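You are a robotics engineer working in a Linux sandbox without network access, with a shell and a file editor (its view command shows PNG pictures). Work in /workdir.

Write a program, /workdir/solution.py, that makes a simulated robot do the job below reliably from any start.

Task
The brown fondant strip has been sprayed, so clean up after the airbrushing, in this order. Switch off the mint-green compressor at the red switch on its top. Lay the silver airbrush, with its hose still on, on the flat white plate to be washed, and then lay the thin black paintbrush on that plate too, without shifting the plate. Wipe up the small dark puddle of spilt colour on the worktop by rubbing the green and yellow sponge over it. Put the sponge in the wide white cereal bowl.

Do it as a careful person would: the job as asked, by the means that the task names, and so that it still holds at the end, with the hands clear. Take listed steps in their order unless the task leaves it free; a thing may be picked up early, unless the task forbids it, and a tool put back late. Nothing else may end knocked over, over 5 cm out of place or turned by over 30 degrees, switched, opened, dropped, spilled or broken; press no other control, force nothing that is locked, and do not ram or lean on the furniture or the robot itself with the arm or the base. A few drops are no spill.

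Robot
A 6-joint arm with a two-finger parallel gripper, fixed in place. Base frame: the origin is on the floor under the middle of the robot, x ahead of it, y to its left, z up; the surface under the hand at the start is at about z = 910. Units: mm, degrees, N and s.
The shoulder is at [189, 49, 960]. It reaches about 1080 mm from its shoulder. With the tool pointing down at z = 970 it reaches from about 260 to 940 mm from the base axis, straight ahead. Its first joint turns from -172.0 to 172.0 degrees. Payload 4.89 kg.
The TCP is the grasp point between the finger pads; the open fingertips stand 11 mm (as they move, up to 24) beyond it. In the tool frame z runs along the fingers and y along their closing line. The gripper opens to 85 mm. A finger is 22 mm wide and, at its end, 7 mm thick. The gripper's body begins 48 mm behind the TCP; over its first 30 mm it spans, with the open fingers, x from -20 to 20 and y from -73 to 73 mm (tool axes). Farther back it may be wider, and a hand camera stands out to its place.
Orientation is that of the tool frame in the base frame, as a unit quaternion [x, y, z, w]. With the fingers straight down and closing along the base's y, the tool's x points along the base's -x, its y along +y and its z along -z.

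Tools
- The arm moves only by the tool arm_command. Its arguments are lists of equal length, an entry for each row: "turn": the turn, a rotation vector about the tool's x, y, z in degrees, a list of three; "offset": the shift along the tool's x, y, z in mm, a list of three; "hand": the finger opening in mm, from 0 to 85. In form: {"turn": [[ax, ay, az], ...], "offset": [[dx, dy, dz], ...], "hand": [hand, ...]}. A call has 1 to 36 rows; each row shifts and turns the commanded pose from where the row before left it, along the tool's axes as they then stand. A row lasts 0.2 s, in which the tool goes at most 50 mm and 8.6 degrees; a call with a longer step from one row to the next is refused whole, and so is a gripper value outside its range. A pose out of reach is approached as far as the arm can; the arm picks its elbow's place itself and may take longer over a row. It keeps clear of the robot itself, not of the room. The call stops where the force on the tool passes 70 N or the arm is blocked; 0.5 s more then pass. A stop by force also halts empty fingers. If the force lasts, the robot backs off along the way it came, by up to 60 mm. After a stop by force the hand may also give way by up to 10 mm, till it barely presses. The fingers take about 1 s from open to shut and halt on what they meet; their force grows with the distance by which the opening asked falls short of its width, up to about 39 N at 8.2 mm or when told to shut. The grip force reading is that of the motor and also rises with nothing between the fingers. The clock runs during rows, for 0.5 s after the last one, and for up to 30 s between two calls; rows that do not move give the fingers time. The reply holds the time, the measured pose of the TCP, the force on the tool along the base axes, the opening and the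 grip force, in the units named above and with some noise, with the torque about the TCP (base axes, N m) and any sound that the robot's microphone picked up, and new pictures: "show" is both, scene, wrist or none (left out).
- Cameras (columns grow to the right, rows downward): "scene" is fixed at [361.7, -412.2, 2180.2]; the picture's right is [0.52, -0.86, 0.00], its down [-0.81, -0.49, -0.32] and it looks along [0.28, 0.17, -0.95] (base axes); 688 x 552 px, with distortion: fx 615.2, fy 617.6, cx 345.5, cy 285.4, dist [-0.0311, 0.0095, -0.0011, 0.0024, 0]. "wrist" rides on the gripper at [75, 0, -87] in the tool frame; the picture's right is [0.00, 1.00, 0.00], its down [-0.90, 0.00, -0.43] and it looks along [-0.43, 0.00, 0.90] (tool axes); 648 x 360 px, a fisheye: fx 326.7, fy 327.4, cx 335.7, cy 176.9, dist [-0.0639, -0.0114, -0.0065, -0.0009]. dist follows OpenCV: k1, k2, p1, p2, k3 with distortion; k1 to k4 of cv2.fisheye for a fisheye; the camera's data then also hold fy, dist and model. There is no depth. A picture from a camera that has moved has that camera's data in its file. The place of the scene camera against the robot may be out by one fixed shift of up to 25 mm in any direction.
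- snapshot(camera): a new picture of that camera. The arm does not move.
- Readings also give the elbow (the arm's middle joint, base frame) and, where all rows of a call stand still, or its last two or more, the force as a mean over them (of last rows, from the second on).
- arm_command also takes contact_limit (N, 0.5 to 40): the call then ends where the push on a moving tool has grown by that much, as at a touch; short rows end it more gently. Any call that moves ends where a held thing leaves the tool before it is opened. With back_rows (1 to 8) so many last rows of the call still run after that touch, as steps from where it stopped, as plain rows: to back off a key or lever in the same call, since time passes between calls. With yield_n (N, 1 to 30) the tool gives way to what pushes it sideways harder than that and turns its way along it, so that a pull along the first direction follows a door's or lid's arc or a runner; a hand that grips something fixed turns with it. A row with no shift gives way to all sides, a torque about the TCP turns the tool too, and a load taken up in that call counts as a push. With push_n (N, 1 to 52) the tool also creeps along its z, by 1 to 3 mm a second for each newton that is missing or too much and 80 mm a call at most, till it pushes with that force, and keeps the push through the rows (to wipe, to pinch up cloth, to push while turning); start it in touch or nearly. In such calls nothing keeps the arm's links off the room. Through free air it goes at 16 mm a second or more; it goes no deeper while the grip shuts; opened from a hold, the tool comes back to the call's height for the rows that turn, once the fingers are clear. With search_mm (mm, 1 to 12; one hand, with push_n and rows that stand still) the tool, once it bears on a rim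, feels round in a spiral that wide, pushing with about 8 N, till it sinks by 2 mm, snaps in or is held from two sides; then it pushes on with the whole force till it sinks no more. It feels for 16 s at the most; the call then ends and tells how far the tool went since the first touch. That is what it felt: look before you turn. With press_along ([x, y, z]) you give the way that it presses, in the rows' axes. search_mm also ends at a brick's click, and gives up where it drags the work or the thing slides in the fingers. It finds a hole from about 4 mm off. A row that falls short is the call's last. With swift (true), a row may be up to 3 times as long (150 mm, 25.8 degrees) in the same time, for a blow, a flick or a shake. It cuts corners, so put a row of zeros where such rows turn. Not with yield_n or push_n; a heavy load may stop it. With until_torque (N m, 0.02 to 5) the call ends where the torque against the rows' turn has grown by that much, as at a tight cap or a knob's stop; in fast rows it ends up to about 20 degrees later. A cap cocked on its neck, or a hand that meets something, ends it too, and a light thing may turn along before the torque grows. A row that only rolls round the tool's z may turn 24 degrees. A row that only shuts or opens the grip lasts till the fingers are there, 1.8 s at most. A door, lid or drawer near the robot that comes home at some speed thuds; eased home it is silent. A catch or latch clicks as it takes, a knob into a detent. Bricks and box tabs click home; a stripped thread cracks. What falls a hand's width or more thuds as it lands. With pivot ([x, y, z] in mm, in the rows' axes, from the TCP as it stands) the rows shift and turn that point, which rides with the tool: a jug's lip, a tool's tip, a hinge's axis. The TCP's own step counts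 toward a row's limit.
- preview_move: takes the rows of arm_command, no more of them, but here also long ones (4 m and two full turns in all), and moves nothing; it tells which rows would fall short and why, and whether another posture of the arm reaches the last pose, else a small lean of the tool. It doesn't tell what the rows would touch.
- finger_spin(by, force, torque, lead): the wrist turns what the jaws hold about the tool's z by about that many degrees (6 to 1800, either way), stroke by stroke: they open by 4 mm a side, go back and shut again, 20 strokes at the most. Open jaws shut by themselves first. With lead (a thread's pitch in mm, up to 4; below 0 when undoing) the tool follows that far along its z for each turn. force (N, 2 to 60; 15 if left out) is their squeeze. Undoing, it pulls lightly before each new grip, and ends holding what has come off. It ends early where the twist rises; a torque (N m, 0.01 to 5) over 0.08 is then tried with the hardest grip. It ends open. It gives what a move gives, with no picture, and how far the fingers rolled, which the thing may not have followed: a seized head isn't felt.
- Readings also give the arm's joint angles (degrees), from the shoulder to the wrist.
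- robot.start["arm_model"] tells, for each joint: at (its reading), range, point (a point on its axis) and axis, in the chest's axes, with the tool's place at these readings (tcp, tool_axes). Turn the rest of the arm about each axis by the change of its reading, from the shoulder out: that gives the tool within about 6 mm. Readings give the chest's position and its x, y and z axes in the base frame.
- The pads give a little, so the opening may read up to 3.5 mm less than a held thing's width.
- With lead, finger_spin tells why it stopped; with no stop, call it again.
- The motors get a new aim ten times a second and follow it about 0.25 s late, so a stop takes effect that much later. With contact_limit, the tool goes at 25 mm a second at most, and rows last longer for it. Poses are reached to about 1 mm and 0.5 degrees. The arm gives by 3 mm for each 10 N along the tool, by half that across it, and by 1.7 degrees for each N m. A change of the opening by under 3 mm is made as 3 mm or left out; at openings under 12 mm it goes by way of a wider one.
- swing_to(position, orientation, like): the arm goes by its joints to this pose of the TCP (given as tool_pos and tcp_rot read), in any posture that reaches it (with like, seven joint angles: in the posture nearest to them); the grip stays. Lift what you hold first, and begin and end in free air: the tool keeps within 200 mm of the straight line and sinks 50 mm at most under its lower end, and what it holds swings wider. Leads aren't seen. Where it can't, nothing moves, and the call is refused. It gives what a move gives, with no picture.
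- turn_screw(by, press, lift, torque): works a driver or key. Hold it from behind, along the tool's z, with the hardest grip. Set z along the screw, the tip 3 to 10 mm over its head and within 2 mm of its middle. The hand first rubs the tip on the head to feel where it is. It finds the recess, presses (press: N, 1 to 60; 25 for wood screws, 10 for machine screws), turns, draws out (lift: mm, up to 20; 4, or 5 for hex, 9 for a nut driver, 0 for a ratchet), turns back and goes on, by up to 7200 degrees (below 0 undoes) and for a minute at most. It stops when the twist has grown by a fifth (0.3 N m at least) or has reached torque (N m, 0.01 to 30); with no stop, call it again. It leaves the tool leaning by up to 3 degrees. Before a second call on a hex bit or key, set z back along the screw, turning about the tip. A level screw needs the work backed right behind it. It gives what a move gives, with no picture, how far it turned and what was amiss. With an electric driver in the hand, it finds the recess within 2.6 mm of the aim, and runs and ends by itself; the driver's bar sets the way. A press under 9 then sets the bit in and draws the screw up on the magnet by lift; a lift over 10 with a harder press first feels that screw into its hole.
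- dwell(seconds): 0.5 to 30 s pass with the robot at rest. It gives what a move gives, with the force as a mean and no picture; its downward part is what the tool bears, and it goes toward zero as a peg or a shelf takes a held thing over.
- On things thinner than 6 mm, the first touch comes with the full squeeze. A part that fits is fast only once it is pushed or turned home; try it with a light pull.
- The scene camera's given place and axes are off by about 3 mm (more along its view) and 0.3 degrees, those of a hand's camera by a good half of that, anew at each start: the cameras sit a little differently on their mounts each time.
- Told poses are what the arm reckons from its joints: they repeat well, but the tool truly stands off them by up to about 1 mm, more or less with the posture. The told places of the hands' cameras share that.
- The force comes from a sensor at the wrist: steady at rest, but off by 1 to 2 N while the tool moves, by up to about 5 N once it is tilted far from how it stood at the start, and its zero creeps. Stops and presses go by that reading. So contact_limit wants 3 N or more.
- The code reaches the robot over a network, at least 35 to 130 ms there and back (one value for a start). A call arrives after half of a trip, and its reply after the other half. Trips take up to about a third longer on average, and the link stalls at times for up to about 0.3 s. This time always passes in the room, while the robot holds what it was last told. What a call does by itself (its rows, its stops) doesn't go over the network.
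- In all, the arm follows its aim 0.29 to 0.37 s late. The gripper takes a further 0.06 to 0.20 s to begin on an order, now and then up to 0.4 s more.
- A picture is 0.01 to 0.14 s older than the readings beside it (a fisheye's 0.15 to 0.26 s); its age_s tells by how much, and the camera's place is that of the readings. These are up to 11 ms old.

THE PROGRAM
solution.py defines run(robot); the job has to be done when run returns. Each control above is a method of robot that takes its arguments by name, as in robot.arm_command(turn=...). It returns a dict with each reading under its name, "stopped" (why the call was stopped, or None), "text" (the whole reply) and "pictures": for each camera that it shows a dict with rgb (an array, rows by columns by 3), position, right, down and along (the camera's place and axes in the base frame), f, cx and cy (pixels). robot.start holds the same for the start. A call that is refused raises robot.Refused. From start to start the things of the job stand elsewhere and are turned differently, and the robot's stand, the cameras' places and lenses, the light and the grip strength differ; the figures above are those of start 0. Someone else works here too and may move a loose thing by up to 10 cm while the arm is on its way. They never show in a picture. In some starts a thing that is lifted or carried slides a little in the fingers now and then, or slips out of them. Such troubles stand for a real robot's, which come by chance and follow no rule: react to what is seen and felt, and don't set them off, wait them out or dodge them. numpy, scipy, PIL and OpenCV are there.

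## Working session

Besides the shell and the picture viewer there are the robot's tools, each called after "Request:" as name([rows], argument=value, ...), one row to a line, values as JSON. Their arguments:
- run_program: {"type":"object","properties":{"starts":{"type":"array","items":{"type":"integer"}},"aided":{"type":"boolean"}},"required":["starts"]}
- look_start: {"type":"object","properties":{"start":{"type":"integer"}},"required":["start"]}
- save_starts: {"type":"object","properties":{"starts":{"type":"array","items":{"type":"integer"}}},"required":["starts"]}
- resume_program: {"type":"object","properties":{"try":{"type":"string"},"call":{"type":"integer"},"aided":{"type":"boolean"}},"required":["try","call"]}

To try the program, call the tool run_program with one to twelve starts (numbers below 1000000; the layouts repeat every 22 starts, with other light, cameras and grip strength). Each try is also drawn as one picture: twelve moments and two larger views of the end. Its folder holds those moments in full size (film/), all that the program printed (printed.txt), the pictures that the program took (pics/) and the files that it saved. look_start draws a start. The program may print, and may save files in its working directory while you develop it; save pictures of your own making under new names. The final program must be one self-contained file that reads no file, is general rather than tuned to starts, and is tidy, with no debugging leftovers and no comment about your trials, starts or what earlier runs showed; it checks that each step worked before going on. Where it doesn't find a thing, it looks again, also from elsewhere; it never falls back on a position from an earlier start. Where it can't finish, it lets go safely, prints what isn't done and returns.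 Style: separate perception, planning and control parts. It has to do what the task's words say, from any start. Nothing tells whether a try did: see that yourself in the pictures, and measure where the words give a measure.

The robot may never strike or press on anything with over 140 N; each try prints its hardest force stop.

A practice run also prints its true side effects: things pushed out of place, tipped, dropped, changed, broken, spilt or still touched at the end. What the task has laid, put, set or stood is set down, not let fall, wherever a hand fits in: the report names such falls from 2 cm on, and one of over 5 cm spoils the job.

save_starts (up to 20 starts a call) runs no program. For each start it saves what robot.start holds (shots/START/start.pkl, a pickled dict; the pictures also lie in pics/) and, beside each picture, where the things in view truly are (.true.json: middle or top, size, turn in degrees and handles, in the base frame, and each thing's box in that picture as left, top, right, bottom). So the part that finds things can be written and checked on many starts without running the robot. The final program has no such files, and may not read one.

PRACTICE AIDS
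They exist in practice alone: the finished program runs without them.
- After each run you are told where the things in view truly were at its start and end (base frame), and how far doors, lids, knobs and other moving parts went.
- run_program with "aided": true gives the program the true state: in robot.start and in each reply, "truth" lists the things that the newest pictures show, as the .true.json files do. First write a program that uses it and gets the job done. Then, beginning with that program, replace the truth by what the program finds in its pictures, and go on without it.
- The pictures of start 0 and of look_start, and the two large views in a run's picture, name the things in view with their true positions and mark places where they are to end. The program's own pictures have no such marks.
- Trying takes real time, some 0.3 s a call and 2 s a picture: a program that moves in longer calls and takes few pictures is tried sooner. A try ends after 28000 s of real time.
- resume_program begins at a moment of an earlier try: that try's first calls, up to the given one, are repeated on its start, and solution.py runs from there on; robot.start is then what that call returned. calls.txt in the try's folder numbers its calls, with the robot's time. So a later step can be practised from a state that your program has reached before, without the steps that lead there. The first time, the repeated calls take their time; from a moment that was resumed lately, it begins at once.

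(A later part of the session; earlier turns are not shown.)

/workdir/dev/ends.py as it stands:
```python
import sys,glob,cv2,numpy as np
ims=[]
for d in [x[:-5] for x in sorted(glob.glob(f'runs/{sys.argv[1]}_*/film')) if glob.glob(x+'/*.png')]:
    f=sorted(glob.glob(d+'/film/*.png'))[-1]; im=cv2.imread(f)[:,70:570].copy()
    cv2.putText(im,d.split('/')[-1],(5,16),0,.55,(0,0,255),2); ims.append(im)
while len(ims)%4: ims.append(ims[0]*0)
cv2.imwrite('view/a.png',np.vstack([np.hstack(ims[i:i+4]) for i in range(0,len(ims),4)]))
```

View /workdir/view/ends036.png

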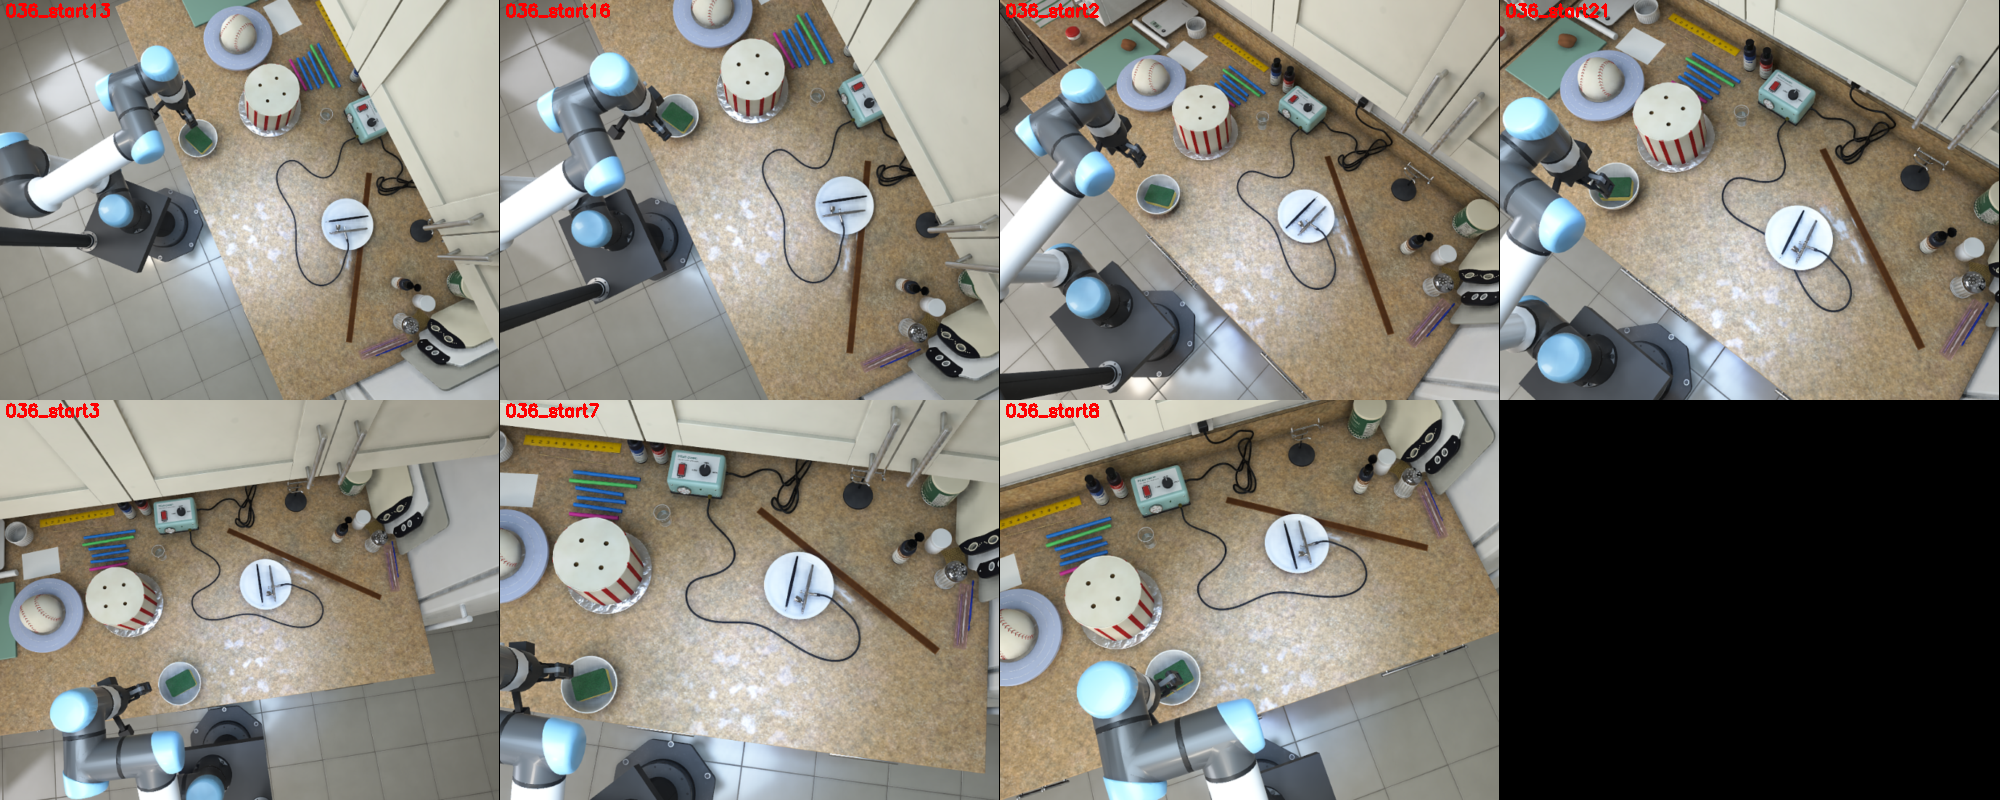

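Request:
run_program(starts=[2200,4402,6603,8805,11007,13208,15411,17613,19816,22017,24220,26421])

```text
start 2200: the program ran to its end; ended at 179 s after 58 calls; force stops 0; side effects: none; picture: runs/037_start2200/film.png
truly, at the start (base frame, mm): compressor switch middle [1051.0, -56.0, 996.0], turned to 24.0 degrees (shut 0.0, open 24.0); airbrush middle [841.0, -673.0, 916.0], turned -81.0 degrees; side plate middle [719.0, -374.0, 920.0], turned -178.0 degrees; fine paintbrush middle [497.0, -529.0, 914.0], turned 117.0 degrees; sponge middle [482.0, -230.0, 926.0]; small bowl top [435.0, 133.0, 918.0], turned -33.0 degrees; cereal bowl middle [435.0, 133.0, 944.0], turned -33.0 degrees
truly, at the end (base frame, mm): compressor switch middle [1051.0, -56.0, 996.0], turned to -0.0 degrees (shut 0.0, open 24.0); airbrush middle [715.0, -411.0, 926.0], turned -10.0 degrees; side plate middle [719.0, -374.0, 920.0], turned -178.0 degrees; fine paintbrush middle [718.0, -353.0, 927.0], turned -175.0 degrees; sponge middle [435.0, 133.0, 950.0]; small bowl top [435.0, 133.0, 918.0], turned -33.0 degrees; cereal bowl middle [435.0, 133.0, 944.0], turned -33.0 degrees; striped cake middle [745.0, 120.0, 991.0], turned -90.0 degrees
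truly, parts that move: compressor switch turns from 0 (shut) to 24 (open) degrees: 24 at the start, -0 to 24 on the way, -0 at the end; pressure dial turns from 0 (shut) to 180 (open) degrees: 90 at the start, 90 to 90 on the way, 90 at the end; red colour flip lid turns from 0 (shut) to 165 (open) degrees: -0 at the start, -0 to -0 on the way, -0 at the end; blue colour flip lid turns from 0 (shut) to 165 (open) degrees: -0 at the start, -0 to -0 on the way, -0 at the end; brown colour flip lid turns from 0 (shut) to 165 (open) degrees: 104 at the start, 104 to 104 on the way, 104 at the end; airbrush trigger slides from 0 (shut) to 4 (open) mm: -0 at the start, -0 to -0 on the way, -0 at the end; stock cupboard drawer slides from 0 (shut) to 475 (open) mm: 0 at the start, 0 to 0 on the way, 0 at the end; top tool unit drawer slides from 0 (shut) to 475 (open) mm: 0 at the start, 0 to 0 on the way, 0 at the end
All done.

start 4402: the program ran to its end; ended at 174 s after 55 calls; force stops 0; side effects: none; picture: runs/037_start4402/film.png
truly, at the start (base frame, mm): compressor switch middle [1051.0, 44.0, 996.0], turned to 24.0 degrees (shut 0.0, open 24.0); airbrush middle [841.0, -573.0, 916.0], turned -81.0 degrees; side plate middle [749.0, -290.0, 920.0], turned -109.0 degrees; fine paintbrush middle [435.0, -601.0, 914.0], turned -85.0 degrees; sponge middle [403.0, -50.0, 926.0]; small bowl top [437.0, 122.0, 918.0], turned -24.0 degrees; cereal bowl middle [437.0, 122.0, 944.0], turned -24.0 degrees
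truly, at the end (base frame, mm): compressor switch middle [1051.0, 44.0, 996.0], turned to -0.0 degrees (shut 0.0, open 24.0); airbrush middle [740.0, -327.0, 927.0], turned -16.0 degrees; side plate middle [749.0, -290.0, 920.0], turned -109.0 degrees; fine paintbrush middle [751.0, -270.0, 927.0], turned 0.0 degrees; sponge middle [436.0, 122.0, 950.0]; small bowl top [437.0, 122.0, 918.0], turned -24.0 degrees; cereal bowl middle [437.0, 122.0, 944.0], turned -24.0 degrees; striped cake middle [745.0, 220.0, 991.0], turned -90.0 degrees
truly, parts that move: compressor switch turns from 0 (shut) to 24 (open) degrees: 24 at the start, -0 to 24 on the way, -0 at the end; pressure dial turns from 0 (shut) to 180 (open) degrees: 90 at the start, 90 to 90 on the way, 90 at the end; red colour flip lid turns from 0 (shut) to 165 (open) degrees: -0 at the start, -0 to -0 on the way, -0 at the end; blue colour flip lid turns from 0 (shut) to 165 (open) degrees: -0 at the start, -0 to -0 on the way, -0 at the end; airbrush trigger slides from 0 (shut) to 4 (open) mm: -0 at the start, -0 to -0 on the way, -0 at the end; brown colour flip lid turns from 0 (shut) to 165 (open) degrees: 104 at the start, 104 to 104 on the way, 104 at the end; stock cupboard drawer slides from 0 (shut) to 475 (open) mm: 0 at the start, 0 to 0 on the way, 0 at the end; top tool unit drawer slides from 0 (shut) to 475 (open) mm: 0 at the start, 0 to 0 on the way, 0 at the end
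All done.

start 6603: the program ran to its end; ended at 182 s after 56 calls; force stops 0; side effects: none; picture: runs/037_start6603/film.png
truly, at the start (base frame, mm): compressor switch middle [1051.0, 44.0, 996.0], turned to 24.0 degrees (shut 0.0, open 24.0); airbrush middle [841.0, -573.0, 916.0], turned -81.0 degrees; side plate middle [749.0, -305.0, 920.0], turned -116.0 degrees; fine paintbrush middle [378.0, -360.0, 914.0], turned 77.0 degrees; sponge middle [449.0, -109.0, 926.0]; small bowl top [425.0, 51.0, 918.0], turned -22.0 degrees; cereal bowl middle [425.0, 51.0, 944.0], turned -22.0 degrees; striped cake middle [745.0, 220.0, 991.0], turned -90.0 degrees
truly, at the end (base frame, mm): compressor switch middle [1051.0, 44.0, 996.0], turned to -0.0 degrees (shut 0.0, open 24.0); airbrush middle [740.0, -341.0, 926.0], turned -16.0 degrees; side plate middle [749.0, -305.0, 920.0], turned -116.0 degrees; fine paintbrush middle [747.0, -285.0, 927.0], turned 179.0 degrees; sponge middle [424.0, 50.0, 950.0]; small bowl top [425.0, 51.0, 918.0], turned -22.0 degrees; cereal bowl middle [425.0, 51.0, 944.0], turned -22.0 degrees; striped cake middle [745.0, 220.0, 991.0], turned -90.0 degrees
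truly, parts that move: compressor switch turns from 0 (shut) to 24 (open) degrees: 24 at the start, -0 to 24 on the way, -0 at the end; pressure dial turns from 0 (shut) to 180 (open) degrees: 90 at the start, 90 to 90 on the way, 90 at the end; red colour flip lid turns from 0 (shut) to 165 (open) degrees: -0 at the start, -0 to -0 on the way, -0 at the end; blue colour flip lid turns from 0 (shut) to 165 (open) degrees: -0 at the start, -0 to -0 on the way, -0 at the end; brown colour flip lid turns from 0 (shut) to 165 (open) degrees: 104 at the start, 104 to 104 on the way, 104 at the end; airbrush trigger slides from 0 (shut) to 4 (open) mm: -0 at the start, -0 to -0 on the way, -0 at the end; stock cupboard drawer slides from 0 (shut) to 475 (open) mm: 0 at the start, 0 to 0 on the way, 0 at the end; top tool unit drawer slides from 0 (shut) to 475 (open) mm: 0 at the start, 0 to 0 on the way, 0 at the end
All done.

start 8805: the program ran to its end; ended at 180 s after 57 calls; force stops 0; side effects: none; picture: runs/037_start8805/film.png
truly, at the start (base frame, mm): compressor switch middle [1051.0, 44.0, 996.0], turned to 24.0 degrees (shut 0.0, open 24.0); airbrush middle [841.0, -573.0, 916.0], turned -81.0 degrees; side plate middle [803.0, -283.0, 920.0], turned 162.0 degrees; fine paintbrush middle [427.0, -588.0, 914.0], turned 27.0 degrees; sponge middle [390.0, -140.0, 926.0]; small bowl top [521.0, 164.0, 918.0], turned -82.0 degrees; cereal bowl middle [521.0, 164.0, 944.0], turned -82.0 degrees
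truly, at the end (base frame, mm): compressor switch middle [1051.0, 44.0, 996.0], turned to -0.0 degrees (shut 0.0, open 24.0); airbrush middle [794.0, -317.0, 927.0], turned -25.0 degrees; side plate middle [803.0, -283.0, 920.0], turned 162.0 degrees; fine paintbrush middle [809.0, -263.0, 927.0], turned 171.0 degrees; sponge middle [522.0, 164.0, 951.0]; cereal bowl middle [521.0, 164.0, 944.0], turned -82.0 degrees; striped cake middle [745.0, 220.0, 991.0], turned -90.0 degrees
truly, parts that move: compressor switch turns from 0 (shut) to 24 (open) degrees: 24 at the start, -0 to 24 on the way, -0 at the end; pressure dial turns from 0 (shut) to 180 (open) degrees: 90 at the start, 90 to 90 on the way, 90 at the end; red colour flip lid turns from 0 (shut) to 165 (open) degrees: -0 at the start, -0 to -0 on the way, -0 at the end; blue colour flip lid turns from 0 (shut) to 165 (open) degrees: -0 at the start, -0 to -0 on the way, -0 at the end; airbrush trigger slides from 0 (shut) to 4 (open) mm: -0 at the start, -0 to -0 on the way, -0 at the end; brown colour flip lid turns from 0 (shut) to 165 (open) degrees: 104 at the start, 104 to 104 on the way, 104 at the end; stock cupboard drawer slides from 0 (shut) to 475 (open) mm: 0 at the start, 0 to 0 on the way, 0 at the end; case lid turns from 0 (shut) to 115 (open) degrees: -0 at the start, -0 to -0 on the way, -0 at the end
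All done.

start 11007: the program ran to its end; ended at 181 s after 56 calls; force stops 0; side effects: none; picture: runs/037_start11007/film.png
truly, at the start (base frame, mm): compressor switch middle [783.0, 704.0, 996.0], turned to 24.0 degrees (shut 0.0, open 24.0); airbrush middle [1070.0, 120.0, 916.0], turned -36.0 degrees; side plate middle [852.0, 241.0, 920.0], turned -125.0 degrees; fine paintbrush middle [723.0, -191.0, 914.0], turned 106.0 degrees; sponge middle [425.0, 270.0, 926.0]; small bowl top [232.0, 361.0, 918.0], turned -102.0 degrees
truly, at the end (base frame, mm): compressor switch middle [782.0, 704.0, 996.0], turned to -0.0 degrees (shut 0.0, open 24.0); airbrush middle [869.0, 209.0, 926.0], turned 24.0 degrees; side plate middle [852.0, 240.0, 920.0], turned -127.0 degrees; fine paintbrush middle [838.0, 258.0, 927.0], turned -141.0 degrees; sponge middle [232.0, 361.0, 950.0]; small bowl top [232.0, 361.0, 918.0], turned -102.0 degrees; cereal bowl middle [232.0, 361.0, 944.0], turned -102.0 degrees; striped cake middle [442.0, 612.0, 991.0], turned -45.0 degrees
truly, parts that move: compressor switch turns from 0 (shut) to 24 (open) degrees: 24 at the start, -0 to 24 on the way, -0 at the end; pressure dial turns from 0 (shut) to 180 (open) degrees: 90 at the start, 90 to 90 on the way, 90 at the end; red colour flip lid turns from 0 (shut) to 165 (open) degrees: -0 at the start, -0 to -0 on the way, -0 at the end; blue colour flip lid turns from 0 (shut) to 165 (open) degrees: -0 at the start, -0 to -0 on the way, -0 at the end; brown colour flip lid turns from 0 (shut) to 165 (open) degrees: 104 at the start, 104 to 104 on the way, 104 at the end; airbrush trigger slides from 0 (shut) to 4 (open) mm: -0 at the start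, -0 to -0 on the way, -0 at the end; stock cupboard drawer slides from 0 (shut) to 475 (open) mm: 0 at the start, 0 to 0 on the way, 0 at the end; top tool unit drawer slides from 0 (shut) to 475 (open) mm: 0 at the start, 0 to 0 on the way, 0 at the end
All done.

start 13208: the program ran to its end; ended at 175 s after 54 calls; force stops 0; side effects: none; picture: runs/037_start13208/film.png
truly, at the start (base frame, mm): compressor switch middle [1051.0, 44.0, 996.0], turned to 24.0 degrees (shut 0.0, open 24.0); airbrush middle [841.0, -573.0, 916.0], turned -81.0 degrees; side plate middle [774.0, -349.0, 920.0], turned 178.0 degrees; fine paintbrush middle [412.0, -552.0, 914.0], turned -27.0 degrees; sponge middle [460.0, -111.0, 926.0]; small bowl top [488.0, 117.0, 918.0], turned -61.0 degrees; cereal bowl middle [488.0, 117.0, 944.0], turned -61.0 degrees
truly, at the end (base frame, mm): compressor switch middle [1051.0, 44.0, 996.0], turned to -0.0 degrees (shut 0.0, open 24.0); airbrush middle [762.0, -384.0, 926.0], turned -21.0 degrees; side plate middle [774.0, -349.0, 920.0], turned 178.0 degrees; fine paintbrush middle [776.0, -328.0, 927.0], turned -7.0 degrees; sponge middle [487.0, 117.0, 950.0]; small bowl top [488.0, 117.0, 918.0], turned -61.0 degrees; cereal bowl middle [488.0, 117.0, 944.0], turned -61.0 degrees; striped cake middle [745.0, 220.0, 991.0], turned -90.0 degrees
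truly, parts that move: compressor switch turns from 0 (shut) to 24 (open) degrees: 24 at the start, -0 to 24 on the way, -0 at the end; pressure dial turns from 0 (shut) to 180 (open) degrees: 90 at the start, 90 to 90 on the way, 90 at the end; red colour flip lid turns from 0 (shut) to 165 (open) degrees: -0 at the start, -0 to -0 on the way, -0 at the end; blue colour flip lid turns from 0 (shut) to 165 (open) degrees: -0 at the start, -0 to -0 on the way, -0 at the end; brown colour flip lid turns from 0 (shut) to 165 (open) degrees: 104 at the start, 104 to 104 on the way, 104 at the end; airbrush trigger slides from 0 (shut) to 4 (open) mm: -0 at the start, -0 to -0 on the way, -0 at the end; stock cupboard drawer slides from 0 (shut) to 475 (open) mm: 0 at the start, 0 to 0 on the way, 0 at the end; case lid turns from 0 (shut) to 115 (open) degrees: -0 at the start, -0 to -0 on the way, -0 at the end
All done.

start 15411: the program ran to its end; ended at 187 s after 58 calls; force stops 0; side effects: none; picture: runs/037_start15411/film.png
truly, at the start (base frame, mm): compressor switch middle [783.0, 704.0, 996.0], turned to 24.0 degrees (shut 0.0, open 24.0); airbrush middle [1070.0, 120.0, 916.0], turned -36.0 degrees; side plate middle [821.0, 261.0, 920.0], turned 164.0 degrees; fine paintbrush middle [794.0, -198.0, 914.0], turned 162.0 degrees; sponge middle [370.0, 300.0, 926.0]; small bowl top [240.0, 467.0, 918.0], turned 64.0 degrees
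truly, at the end (base frame, mm): compressor switch middle [782.0, 704.0, 996.0], turned to -0.0 degrees (shut 0.0, open 24.0); airbrush middle [841.0, 231.0, 927.0], turned 27.0 degrees; side plate middle [821.0, 261.0, 920.0], turned 164.0 degrees; fine paintbrush middle [807.0, 276.0, 927.0], turned -139.0 degrees; sponge middle [240.0, 468.0, 950.0]; cereal bowl middle [240.0, 467.0, 944.0], turned 64.0 degrees; striped cake middle [442.0, 612.0, 991.0], turned -45.0 degrees
truly, parts that move: compressor switch turns from 0 (shut) to 24 (open) degrees: 24 at the start, -0 to 24 on the way, -0 at the end; pressure dial turns from 0 (shut) to 180 (open) degrees: 90 at the start, 90 to 90 on the way, 90 at the end; red colour flip lid turns from 0 (shut) to 165 (open) degrees: -0 at the start, -0 to -0 on the way, -0 at the end; blue colour flip lid turns from 0 (shut) to 165 (open) degrees: -0 at the start, -0 to -0 on the way, -0 at the end; brown colour flip lid turns from 0 (shut) to 165 (open) degrees: 104 at the start, 104 to 104 on the way, 104 at the end; airbrush trigger slides from 0 (shut) to 4 (open) mm: -0 at the start, -0 to -0 on the way, -0 at the end; stock cupboard drawer slides from 0 (shut) to 475 (open) mm: 0 at the start, 0 to 0 on the way, 0 at the end; case lid turns from 0 (shut) to 115 (open) degrees: -0 at the start, -0 to -0 on the way, -0 at the end
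All done.

start 17613: the program ran to its end; ended at 184 s after 56 calls; force stops 0; side effects: none; picture: runs/037_start17613/film.png
truly, at the start (base frame, mm): compressor switch middle [783.0, 704.0, 996.0], turned to 24.0 degrees (shut 0.0, open 24.0); airbrush middle [1070.0, 120.0, 916.0], turned -36.0 degrees; side plate middle [889.0, 273.0, 921.0], turned 23.0 degrees; fine paintbrush middle [868.0, -290.0, 914.0], turned -157.0 degrees; sponge middle [549.0, 207.0, 926.0]; small bowl top [234.0, 371.0, 918.0], turned 64.0 degrees; cereal bowl middle [234.0, 371.0, 944.0], turned 64.0 degrees
truly, at the end (base frame, mm): compressor switch middle [782.0, 704.0, 996.0], turned to -0.0 degrees (shut 0.0, open 24.0); airbrush middle [902.0, 240.0, 927.0], turned 14.0 degrees; side plate middle [889.0, 273.0, 921.0], turned 22.0 degrees; fine paintbrush middle [880.0, 291.0, 928.0], turned -151.0 degrees; sponge middle [234.0, 372.0, 950.0]; small bowl top [234.0, 371.0, 918.0], turned 64.0 degrees; cereal bowl middle [234.0, 371.0, 944.0], turned 64.0 degrees; striped cake middle [442.0, 612.0, 991.0], turned -45.0 degrees
truly, parts that move: compressor switch turns from 0 (shut) to 24 (open) degrees: 24 at the start, -0 to 24 on the way, -0 at the end; pressure dial turns from 0 (shut) to 180 (open) degrees: 90 at the start, 90 to 90 on the way, 90 at the end; red colour flip lid turns from 0 (shut) to 165 (open) degrees: -0 at the start, -0 to -0 on the way, -0 at the end; blue colour flip lid turns from 0 (shut) to 165 (open) degrees: -0 at the start, -0 to -0 on the way, -0 at the end; brown colour flip lid turns from 0 (shut) to 165 (open) degrees: 104 at the start, 104 to 104 on the way, 104 at the end; airbrush trigger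 slides from 0 (shut) to 4 (open) mm: -0 at the start, -0 to -0 on the way, -0 at the end; stock cupboard drawer slides from 0 (shut) to 475 (open) mm: 0 at the start, 0 to 0 on the way, 0 at the end; case lid turns from 0 (shut) to 115 (open) degrees: -0 at the start, -0 to -0 on the way, -0 at the end
All done.

start 19816: the program ran to its end; ended at 181 s after 55 calls; force stops 0; side effects: none; picture: runs/037_start19816/film.png
truly, at the start (base frame, mm): compressor switch middle [1051.0, 44.0, 996.0], turned to 24.0 degrees (shut 0.0, open 24.0); airbrush middle [841.0, -573.0, 916.0], turned -81.0 degrees; side plate middle [845.0, -290.0, 920.0], turned 52.0 degrees; fine paintbrush middle [510.0, -594.0, 914.0], turned 116.0 degrees; sponge middle [362.0, 22.0, 926.0]; small bowl top [464.0, 228.0, 918.0], turned -36.0 degrees
truly, at the end (base frame, mm): compressor switch middle [1051.0, 44.0, 996.0], turned to -0.0 degrees (shut 0.0, open 24.0); airbrush middle [827.0, -322.0, 927.0], turned -33.0 degrees; side plate middle [845.0, -290.0, 920.0], turned 52.0 degrees; fine paintbrush middle [851.0, -272.0, 927.0], turned 162.0 degrees; sponge middle [463.0, 229.0, 950.0]; cereal bowl middle [464.0, 228.0, 944.0], turned -36.0 degrees; striped cake middle [745.0, 220.0, 991.0], turned -90.0 degrees
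truly, parts that move: compressor switch turns from 0 (shut) to 24 (open) degrees: 24 at the start, -0 to 24 on the way, -0 at the end; pressure dial turns from 0 (shut) to 180 (open) degrees: 90 at the start, 90 to 90 on the way, 90 at the end; red colour flip lid turns from 0 (shut) to 165 (open) degrees: -0 at the start, -0 to -0 on the way, -0 at the end; blue colour flip lid turns from 0 (shut) to 165 (open) degrees: -0 at the start, -0 to -0 on the way, -0 at the end; airbrush trigger slides from 0 (shut) to 4 (open) mm: -0 at the start, -0 to -0 on the way, -0 at the end; brown colour flip lid turns from 0 (shut) to 165 (open) degrees: 104 at the start, 104 to 104 on the way, 104 at the end; stock cupboard drawer slides from 0 (shut) to 475 (open) mm: 0 at the start, 0 to 0 on the way, 0 at the end; case lid turns from 0 (shut) to 115 (open) degrees: -0 at the start, -0 to -0 on the way, -0 at the end
All done.

start 22017: the program ran to its end; ended at 177 s after 58 calls; force stops 0; side effects: none; picture: runs/037_start22017/film.png
truly, at the start (base frame, mm): compressor switch middle [1051.0, 44.0, 996.0], turned to 24.0 degrees (shut 0.0, open 24.0); airbrush middle [841.0, -573.0, 916.0], turned -81.0 degrees; side plate middle [817.0, -294.0, 920.0], turned -134.0 degrees; fine paintbrush middle [533.0, -674.0, 914.0], turned -177.0 degrees; sponge middle [425.0, -143.0, 926.0]; small bowl top [486.0, 86.0, 918.0], turned 71.0 degrees
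truly, at the end (base frame, mm): compressor switch middle [1051.0, 44.0, 996.0], turned to -0.0 degrees (shut 0.0, open 24.0); airbrush middle [803.0, -327.0, 926.0], turned -28.0 degrees; side plate middle [817.0, -294.0, 920.0], turned -134.0 degrees; fine paintbrush middle [822.0, -274.0, 927.0], turned 166.0 degrees; sponge middle [486.0, 86.0, 950.0]; small bowl top [486.0, 86.0, 918.0], turned 71.0 degrees; cereal bowl middle [486.0, 86.0, 944.0], turned 71.0 degrees; striped cake middle [745.0, 220.0, 991.0], turned -90.0 degrees
truly, parts that move: compressor switch turns from 0 (shut) to 24 (open) degrees: 24 at the start, -0 to 24 on the way, -0 at the end; pressure dial turns from 0 (shut) to 180 (open) degrees: 90 at the start, 90 to 90 on the way, 90 at the end; red colour flip lid turns from 0 (shut) to 165 (open) degrees: -0 at the start, -0 to -0 on the way, -0 at the end; blue colour flip lid turns from 0 (shut) to 165 (open) degrees: -0 at the start, -0 to -0 on the way, -0 at the end; airbrush trigger slides from 0 (shut) to 4 (open) mm: -0 at the start, -0 to -0 on the way, -0 at the end; brown colour flip lid turns from 0 (shut) to 165 (open) degrees: 104 at the start, 104 to 104 on the way, 104 at the end; case lid turns from 0 (shut) to 115 (open) degrees: -0 at the start, -0 to -0 on the way, -0 at the end; top tool unit drawer slides from 0 (shut) to 475 (open) mm: 0 at the start, 0 to 0 on the way, 0 at the end
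All done.

start 24220: the program ran to its end; ended at 180 s after 59 calls; force stops 0; side effects: none; picture: runs/037_start24220/film.png
truly, at the start (base frame, mm): compressor switch middle [1051.0, -56.0, 996.0], turned to 24.0 degrees (shut 0.0, open 24.0); airbrush middle [841.0, -673.0, 916.0], turned -81.0 degrees; side plate middle [758.0, -385.0, 920.0], turned -29.0 degrees; fine paintbrush middle [441.0, -553.0, 914.0], turned -70.0 degrees; sponge middle [523.0, -214.0, 926.0]; small bowl top [448.0, 73.0, 918.0], turned 82.0 degrees; cereal bowl middle [448.0, 73.0, 944.0], turned 82.0 degrees
truly, at the end (base frame, mm): compressor switch middle [1051.0, -56.0, 996.0], turned to -0.0 degrees (shut 0.0, open 24.0); airbrush middle [750.0, -420.0, 927.0], turned -17.0 degrees; side plate middle [758.0, -385.0, 920.0], turned -28.0 degrees; fine paintbrush middle [760.0, -364.0, 927.0], turned -2.0 degrees; sponge middle [449.0, 73.0, 950.0]; small bowl top [448.0, 73.0, 918.0], turned 82.0 degrees; cereal bowl middle [448.0, 73.0, 944.0], turned 82.0 degrees; striped cake middle [745.0, 120.0, 991.0], turned -90.0 degrees
truly, parts that move: compressor switch turns from 0 (shut) to 24 (open) degrees: 24 at the start, -0 to 24 on the way, -0 at the end; pressure dial turns from 0 (shut) to 180 (open) degrees: 90 at the start, 90 to 90 on the way, 90 at the end; red colour flip lid turns from 0 (shut) to 165 (open) degrees: -0 at the start, -0 to -0 on the way, -0 at the end; blue colour flip lid turns from 0 (shut) to 165 (open) degrees: -0 at the start, -0 to -0 on the way, -0 at the end; brown colour flip lid turns from 0 (shut) to 165 (open) degrees: 104 at the start, 104 to 104 on the way, 104 at the end; airbrush trigger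 slides from 0 (shut) to 4 (open) mm: -0 at the start, -0 to -0 on the way, -0 at the end; stock cupboard drawer slides from 0 (shut) to 475 (open) mm: 0 at the start, 0 to 0 on the way, 0 at the end; top tool unit drawer slides from 0 (shut) to 475 (open) mm: 0 at the start, 0 to 0 on the way, 0 at the end
All done.

start 26421: the program ran to its end; ended at 240 s after 77 calls; force stops 0; side effects: none; picture: runs/037_start26421/film.png
truly, at the start (base frame, mm): compressor switch middle [1051.0, 44.0, 996.0], turned to 24.0 degrees (shut 0.0, open 24.0); airbrush middle [841.0, -573.0, 916.0], turned -81.0 degrees; side plate middle [697.0, -294.0, 921.0], turned 149.0 degrees; fine paintbrush middle [390.0, -393.0, 914.0], turned 89.0 degrees; sponge middle [483.0, 39.0, 926.0]; small bowl top [491.0, 236.0, 918.0], turned 0.0 degrees
truly, at the end (base frame, mm): compressor switch middle [1051.0, 44.0, 996.0], turned to -0.0 degrees (shut 0.0, open 24.0); airbrush middle [701.0, -329.0, 927.0], turned -6.0 degrees; side plate middle [697.0, -294.0, 921.0], turned 149.0 degrees; fine paintbrush middle [694.0, -273.0, 929.0], turned -170.0 degrees; sponge middle [492.0, 236.0, 950.0]; small bowl top [491.0, 236.0, 918.0], turned 0.0 degrees; cereal bowl middle [491.0, 236.0, 944.0], turned 0.0 degrees; striped cake middle [745.0, 220.0, 991.0], turned -90.0 degrees
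truly, parts that move: compressor switch turns from 0 (shut) to 24 (open) degrees: 24 at the start, -0 to 24 on the way, -0 at the end; pressure dial turns from 0 (shut) to 180 (open) degrees: 90 at the start, 90 to 90 on the way, 90 at the end; red colour flip lid turns from 0 (shut) to 165 (open) degrees: -0 at the start, -0 to -0 on the way, -0 at the end; blue colour flip lid turns from 0 (shut) to 165 (open) degrees: -0 at the start, -0 to -0 on the way, -0 at the end; brown colour flip lid turns from 0 (shut) to 165 (open) degrees: 104 at the start, 104 to 104 on the way, 104 at the end; airbrush trigger slides from 0 (shut) to 4 (open) mm: -0 at the start, -0 to -0 on the way, -0 at the end; stock cupboard drawer slides from 0 (shut) to 475 (open) mm: 0 at the start, 0 to 0 on the way, 0 at the end; top tool unit drawer slides from 0 (shut) to 475 (open) mm: 0 at the start, 0 to 0 on the way, 0 at the end
lay_airbrush: it slipped out of the fingers
lay_airbrush: it slipped out of the fingers
All done.
```

```bash
cd /workdir && python3 dev/ends.py 037 && cp view/a.png view/ends037.png; cat runs/037_start26421/printed.txt; cut -c1-170 runs/037_start26421/calls.txt | sed -n 1,55p; cmp solution.py dev/final_v1.py && echo same
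```

```text
lay_airbrush: it slipped out of the fingers
lay_airbrush: it slipped out of the fingers
All done.
1 9.4 s arm_command
2 13.6 s arm_command
3 14.7 s arm_command
4 17.7 s arm_command
5 20.1 s arm_command
6 22.0 s arm_command
7 27.1 s arm_command
8 30.1 s arm_command
9 33.7 s arm_command
10 38.0 s arm_command
11 42.0 s arm_command
12 43.1 s arm_command
13 44.9 s arm_command
14 45.8 s arm_command
15 49.3 s arm_command
16 51.0 s arm_command
17 52.6 s arm_command
18 55.6 s arm_command
19 58.6 s arm_command
20 62.0 s arm_command
21 66.2 s arm_command
22 70.5 s arm_command
23 71.7 s arm_command
24 73.6 s arm_command
25 74.5 s arm_command
26 77.9 s arm_command
27 79.7 s arm_command
28 81.2 s arm_command
29 84.2 s arm_command
30 87.0 s arm_command
31 90.4 s arm_command
32 94.6 s arm_command
33 98.7 s arm_command
34 100.2 s arm_command
35 101.4 s arm_command
36 103.1 s arm_command
37 104.1 s arm_command
38 108.9 s arm_command
39 112.2 s arm_command
40 117.5 s arm_command
41 119.1 s arm_command
42 121.4 s arm_command
43 123.5 s arm_command
44 126.3 s arm_command
45 130.4 s arm_command
46 133.8 s arm_command
47 137.8 s arm_command
48 141.2 s arm_command
49 142.3 s arm_command
50 144.1 s arm_command
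51 145.1 s arm_command
52 147.4 s arm_command
53 152.8 s arm_command
54 157.4 s arm_command
55 158.7 s arm_command
same
```

View /workdir/view/ends037.png

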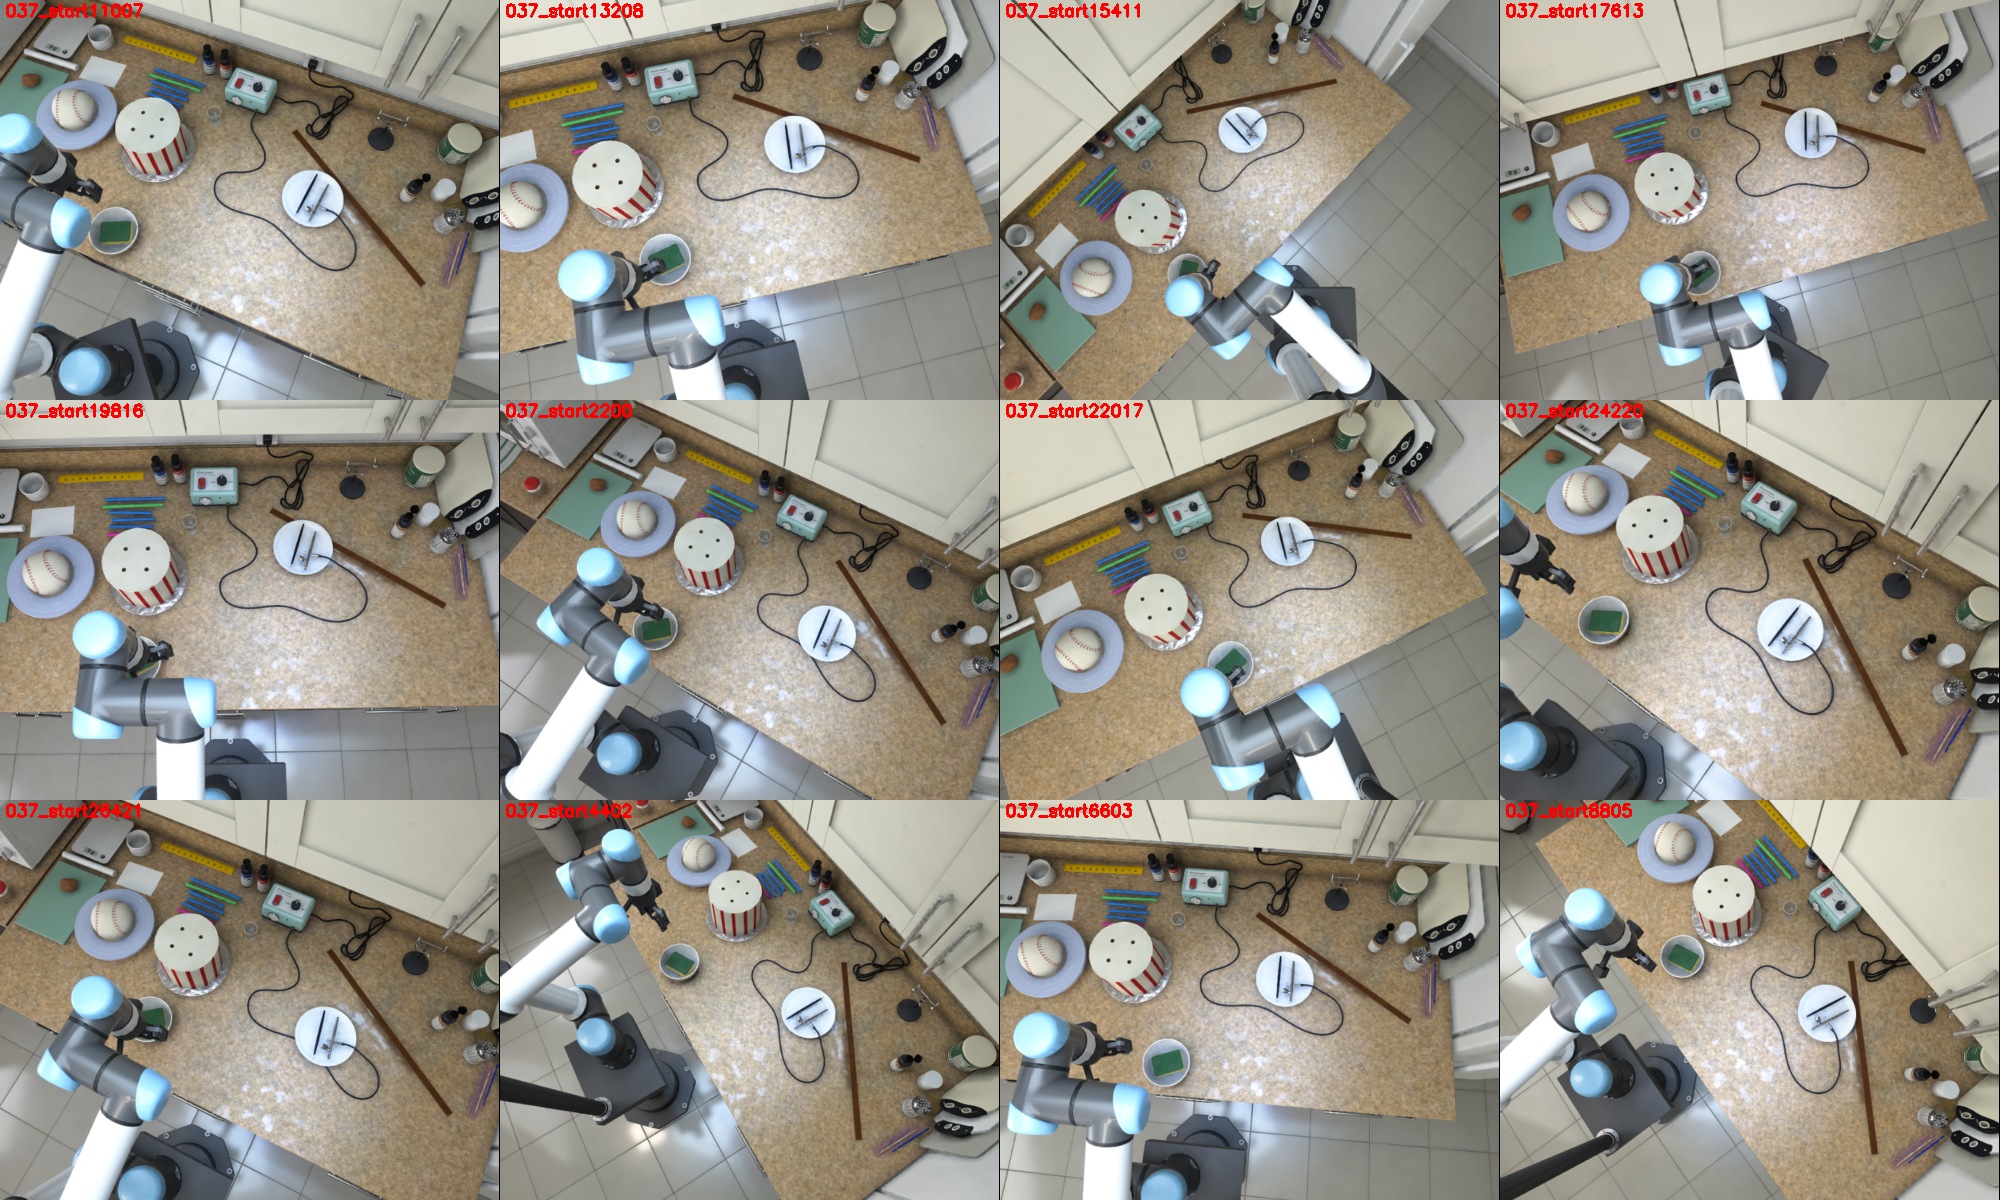

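View /workdir/runs/037_start26421/film.png

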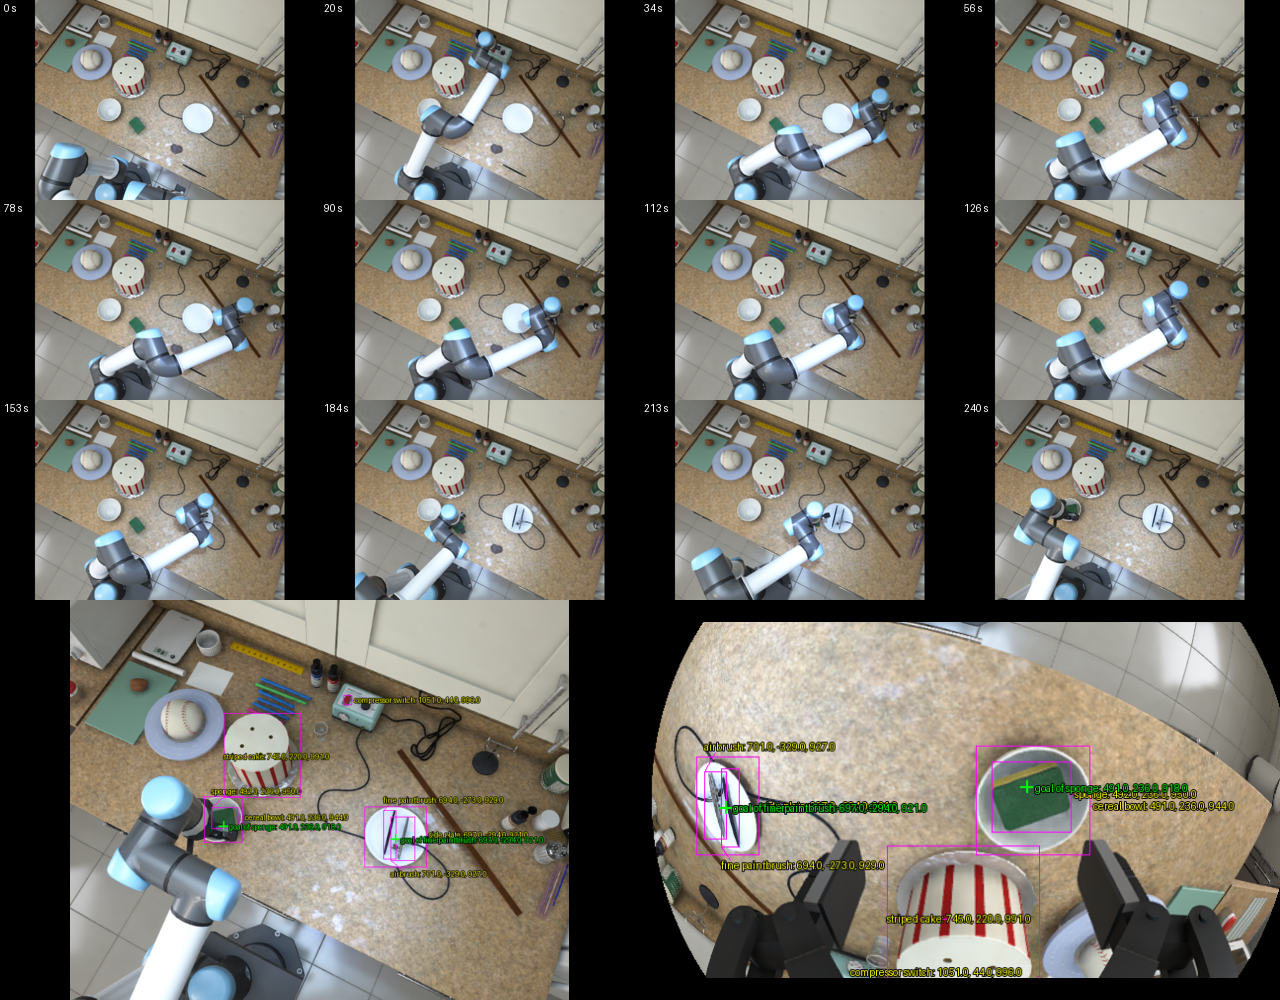

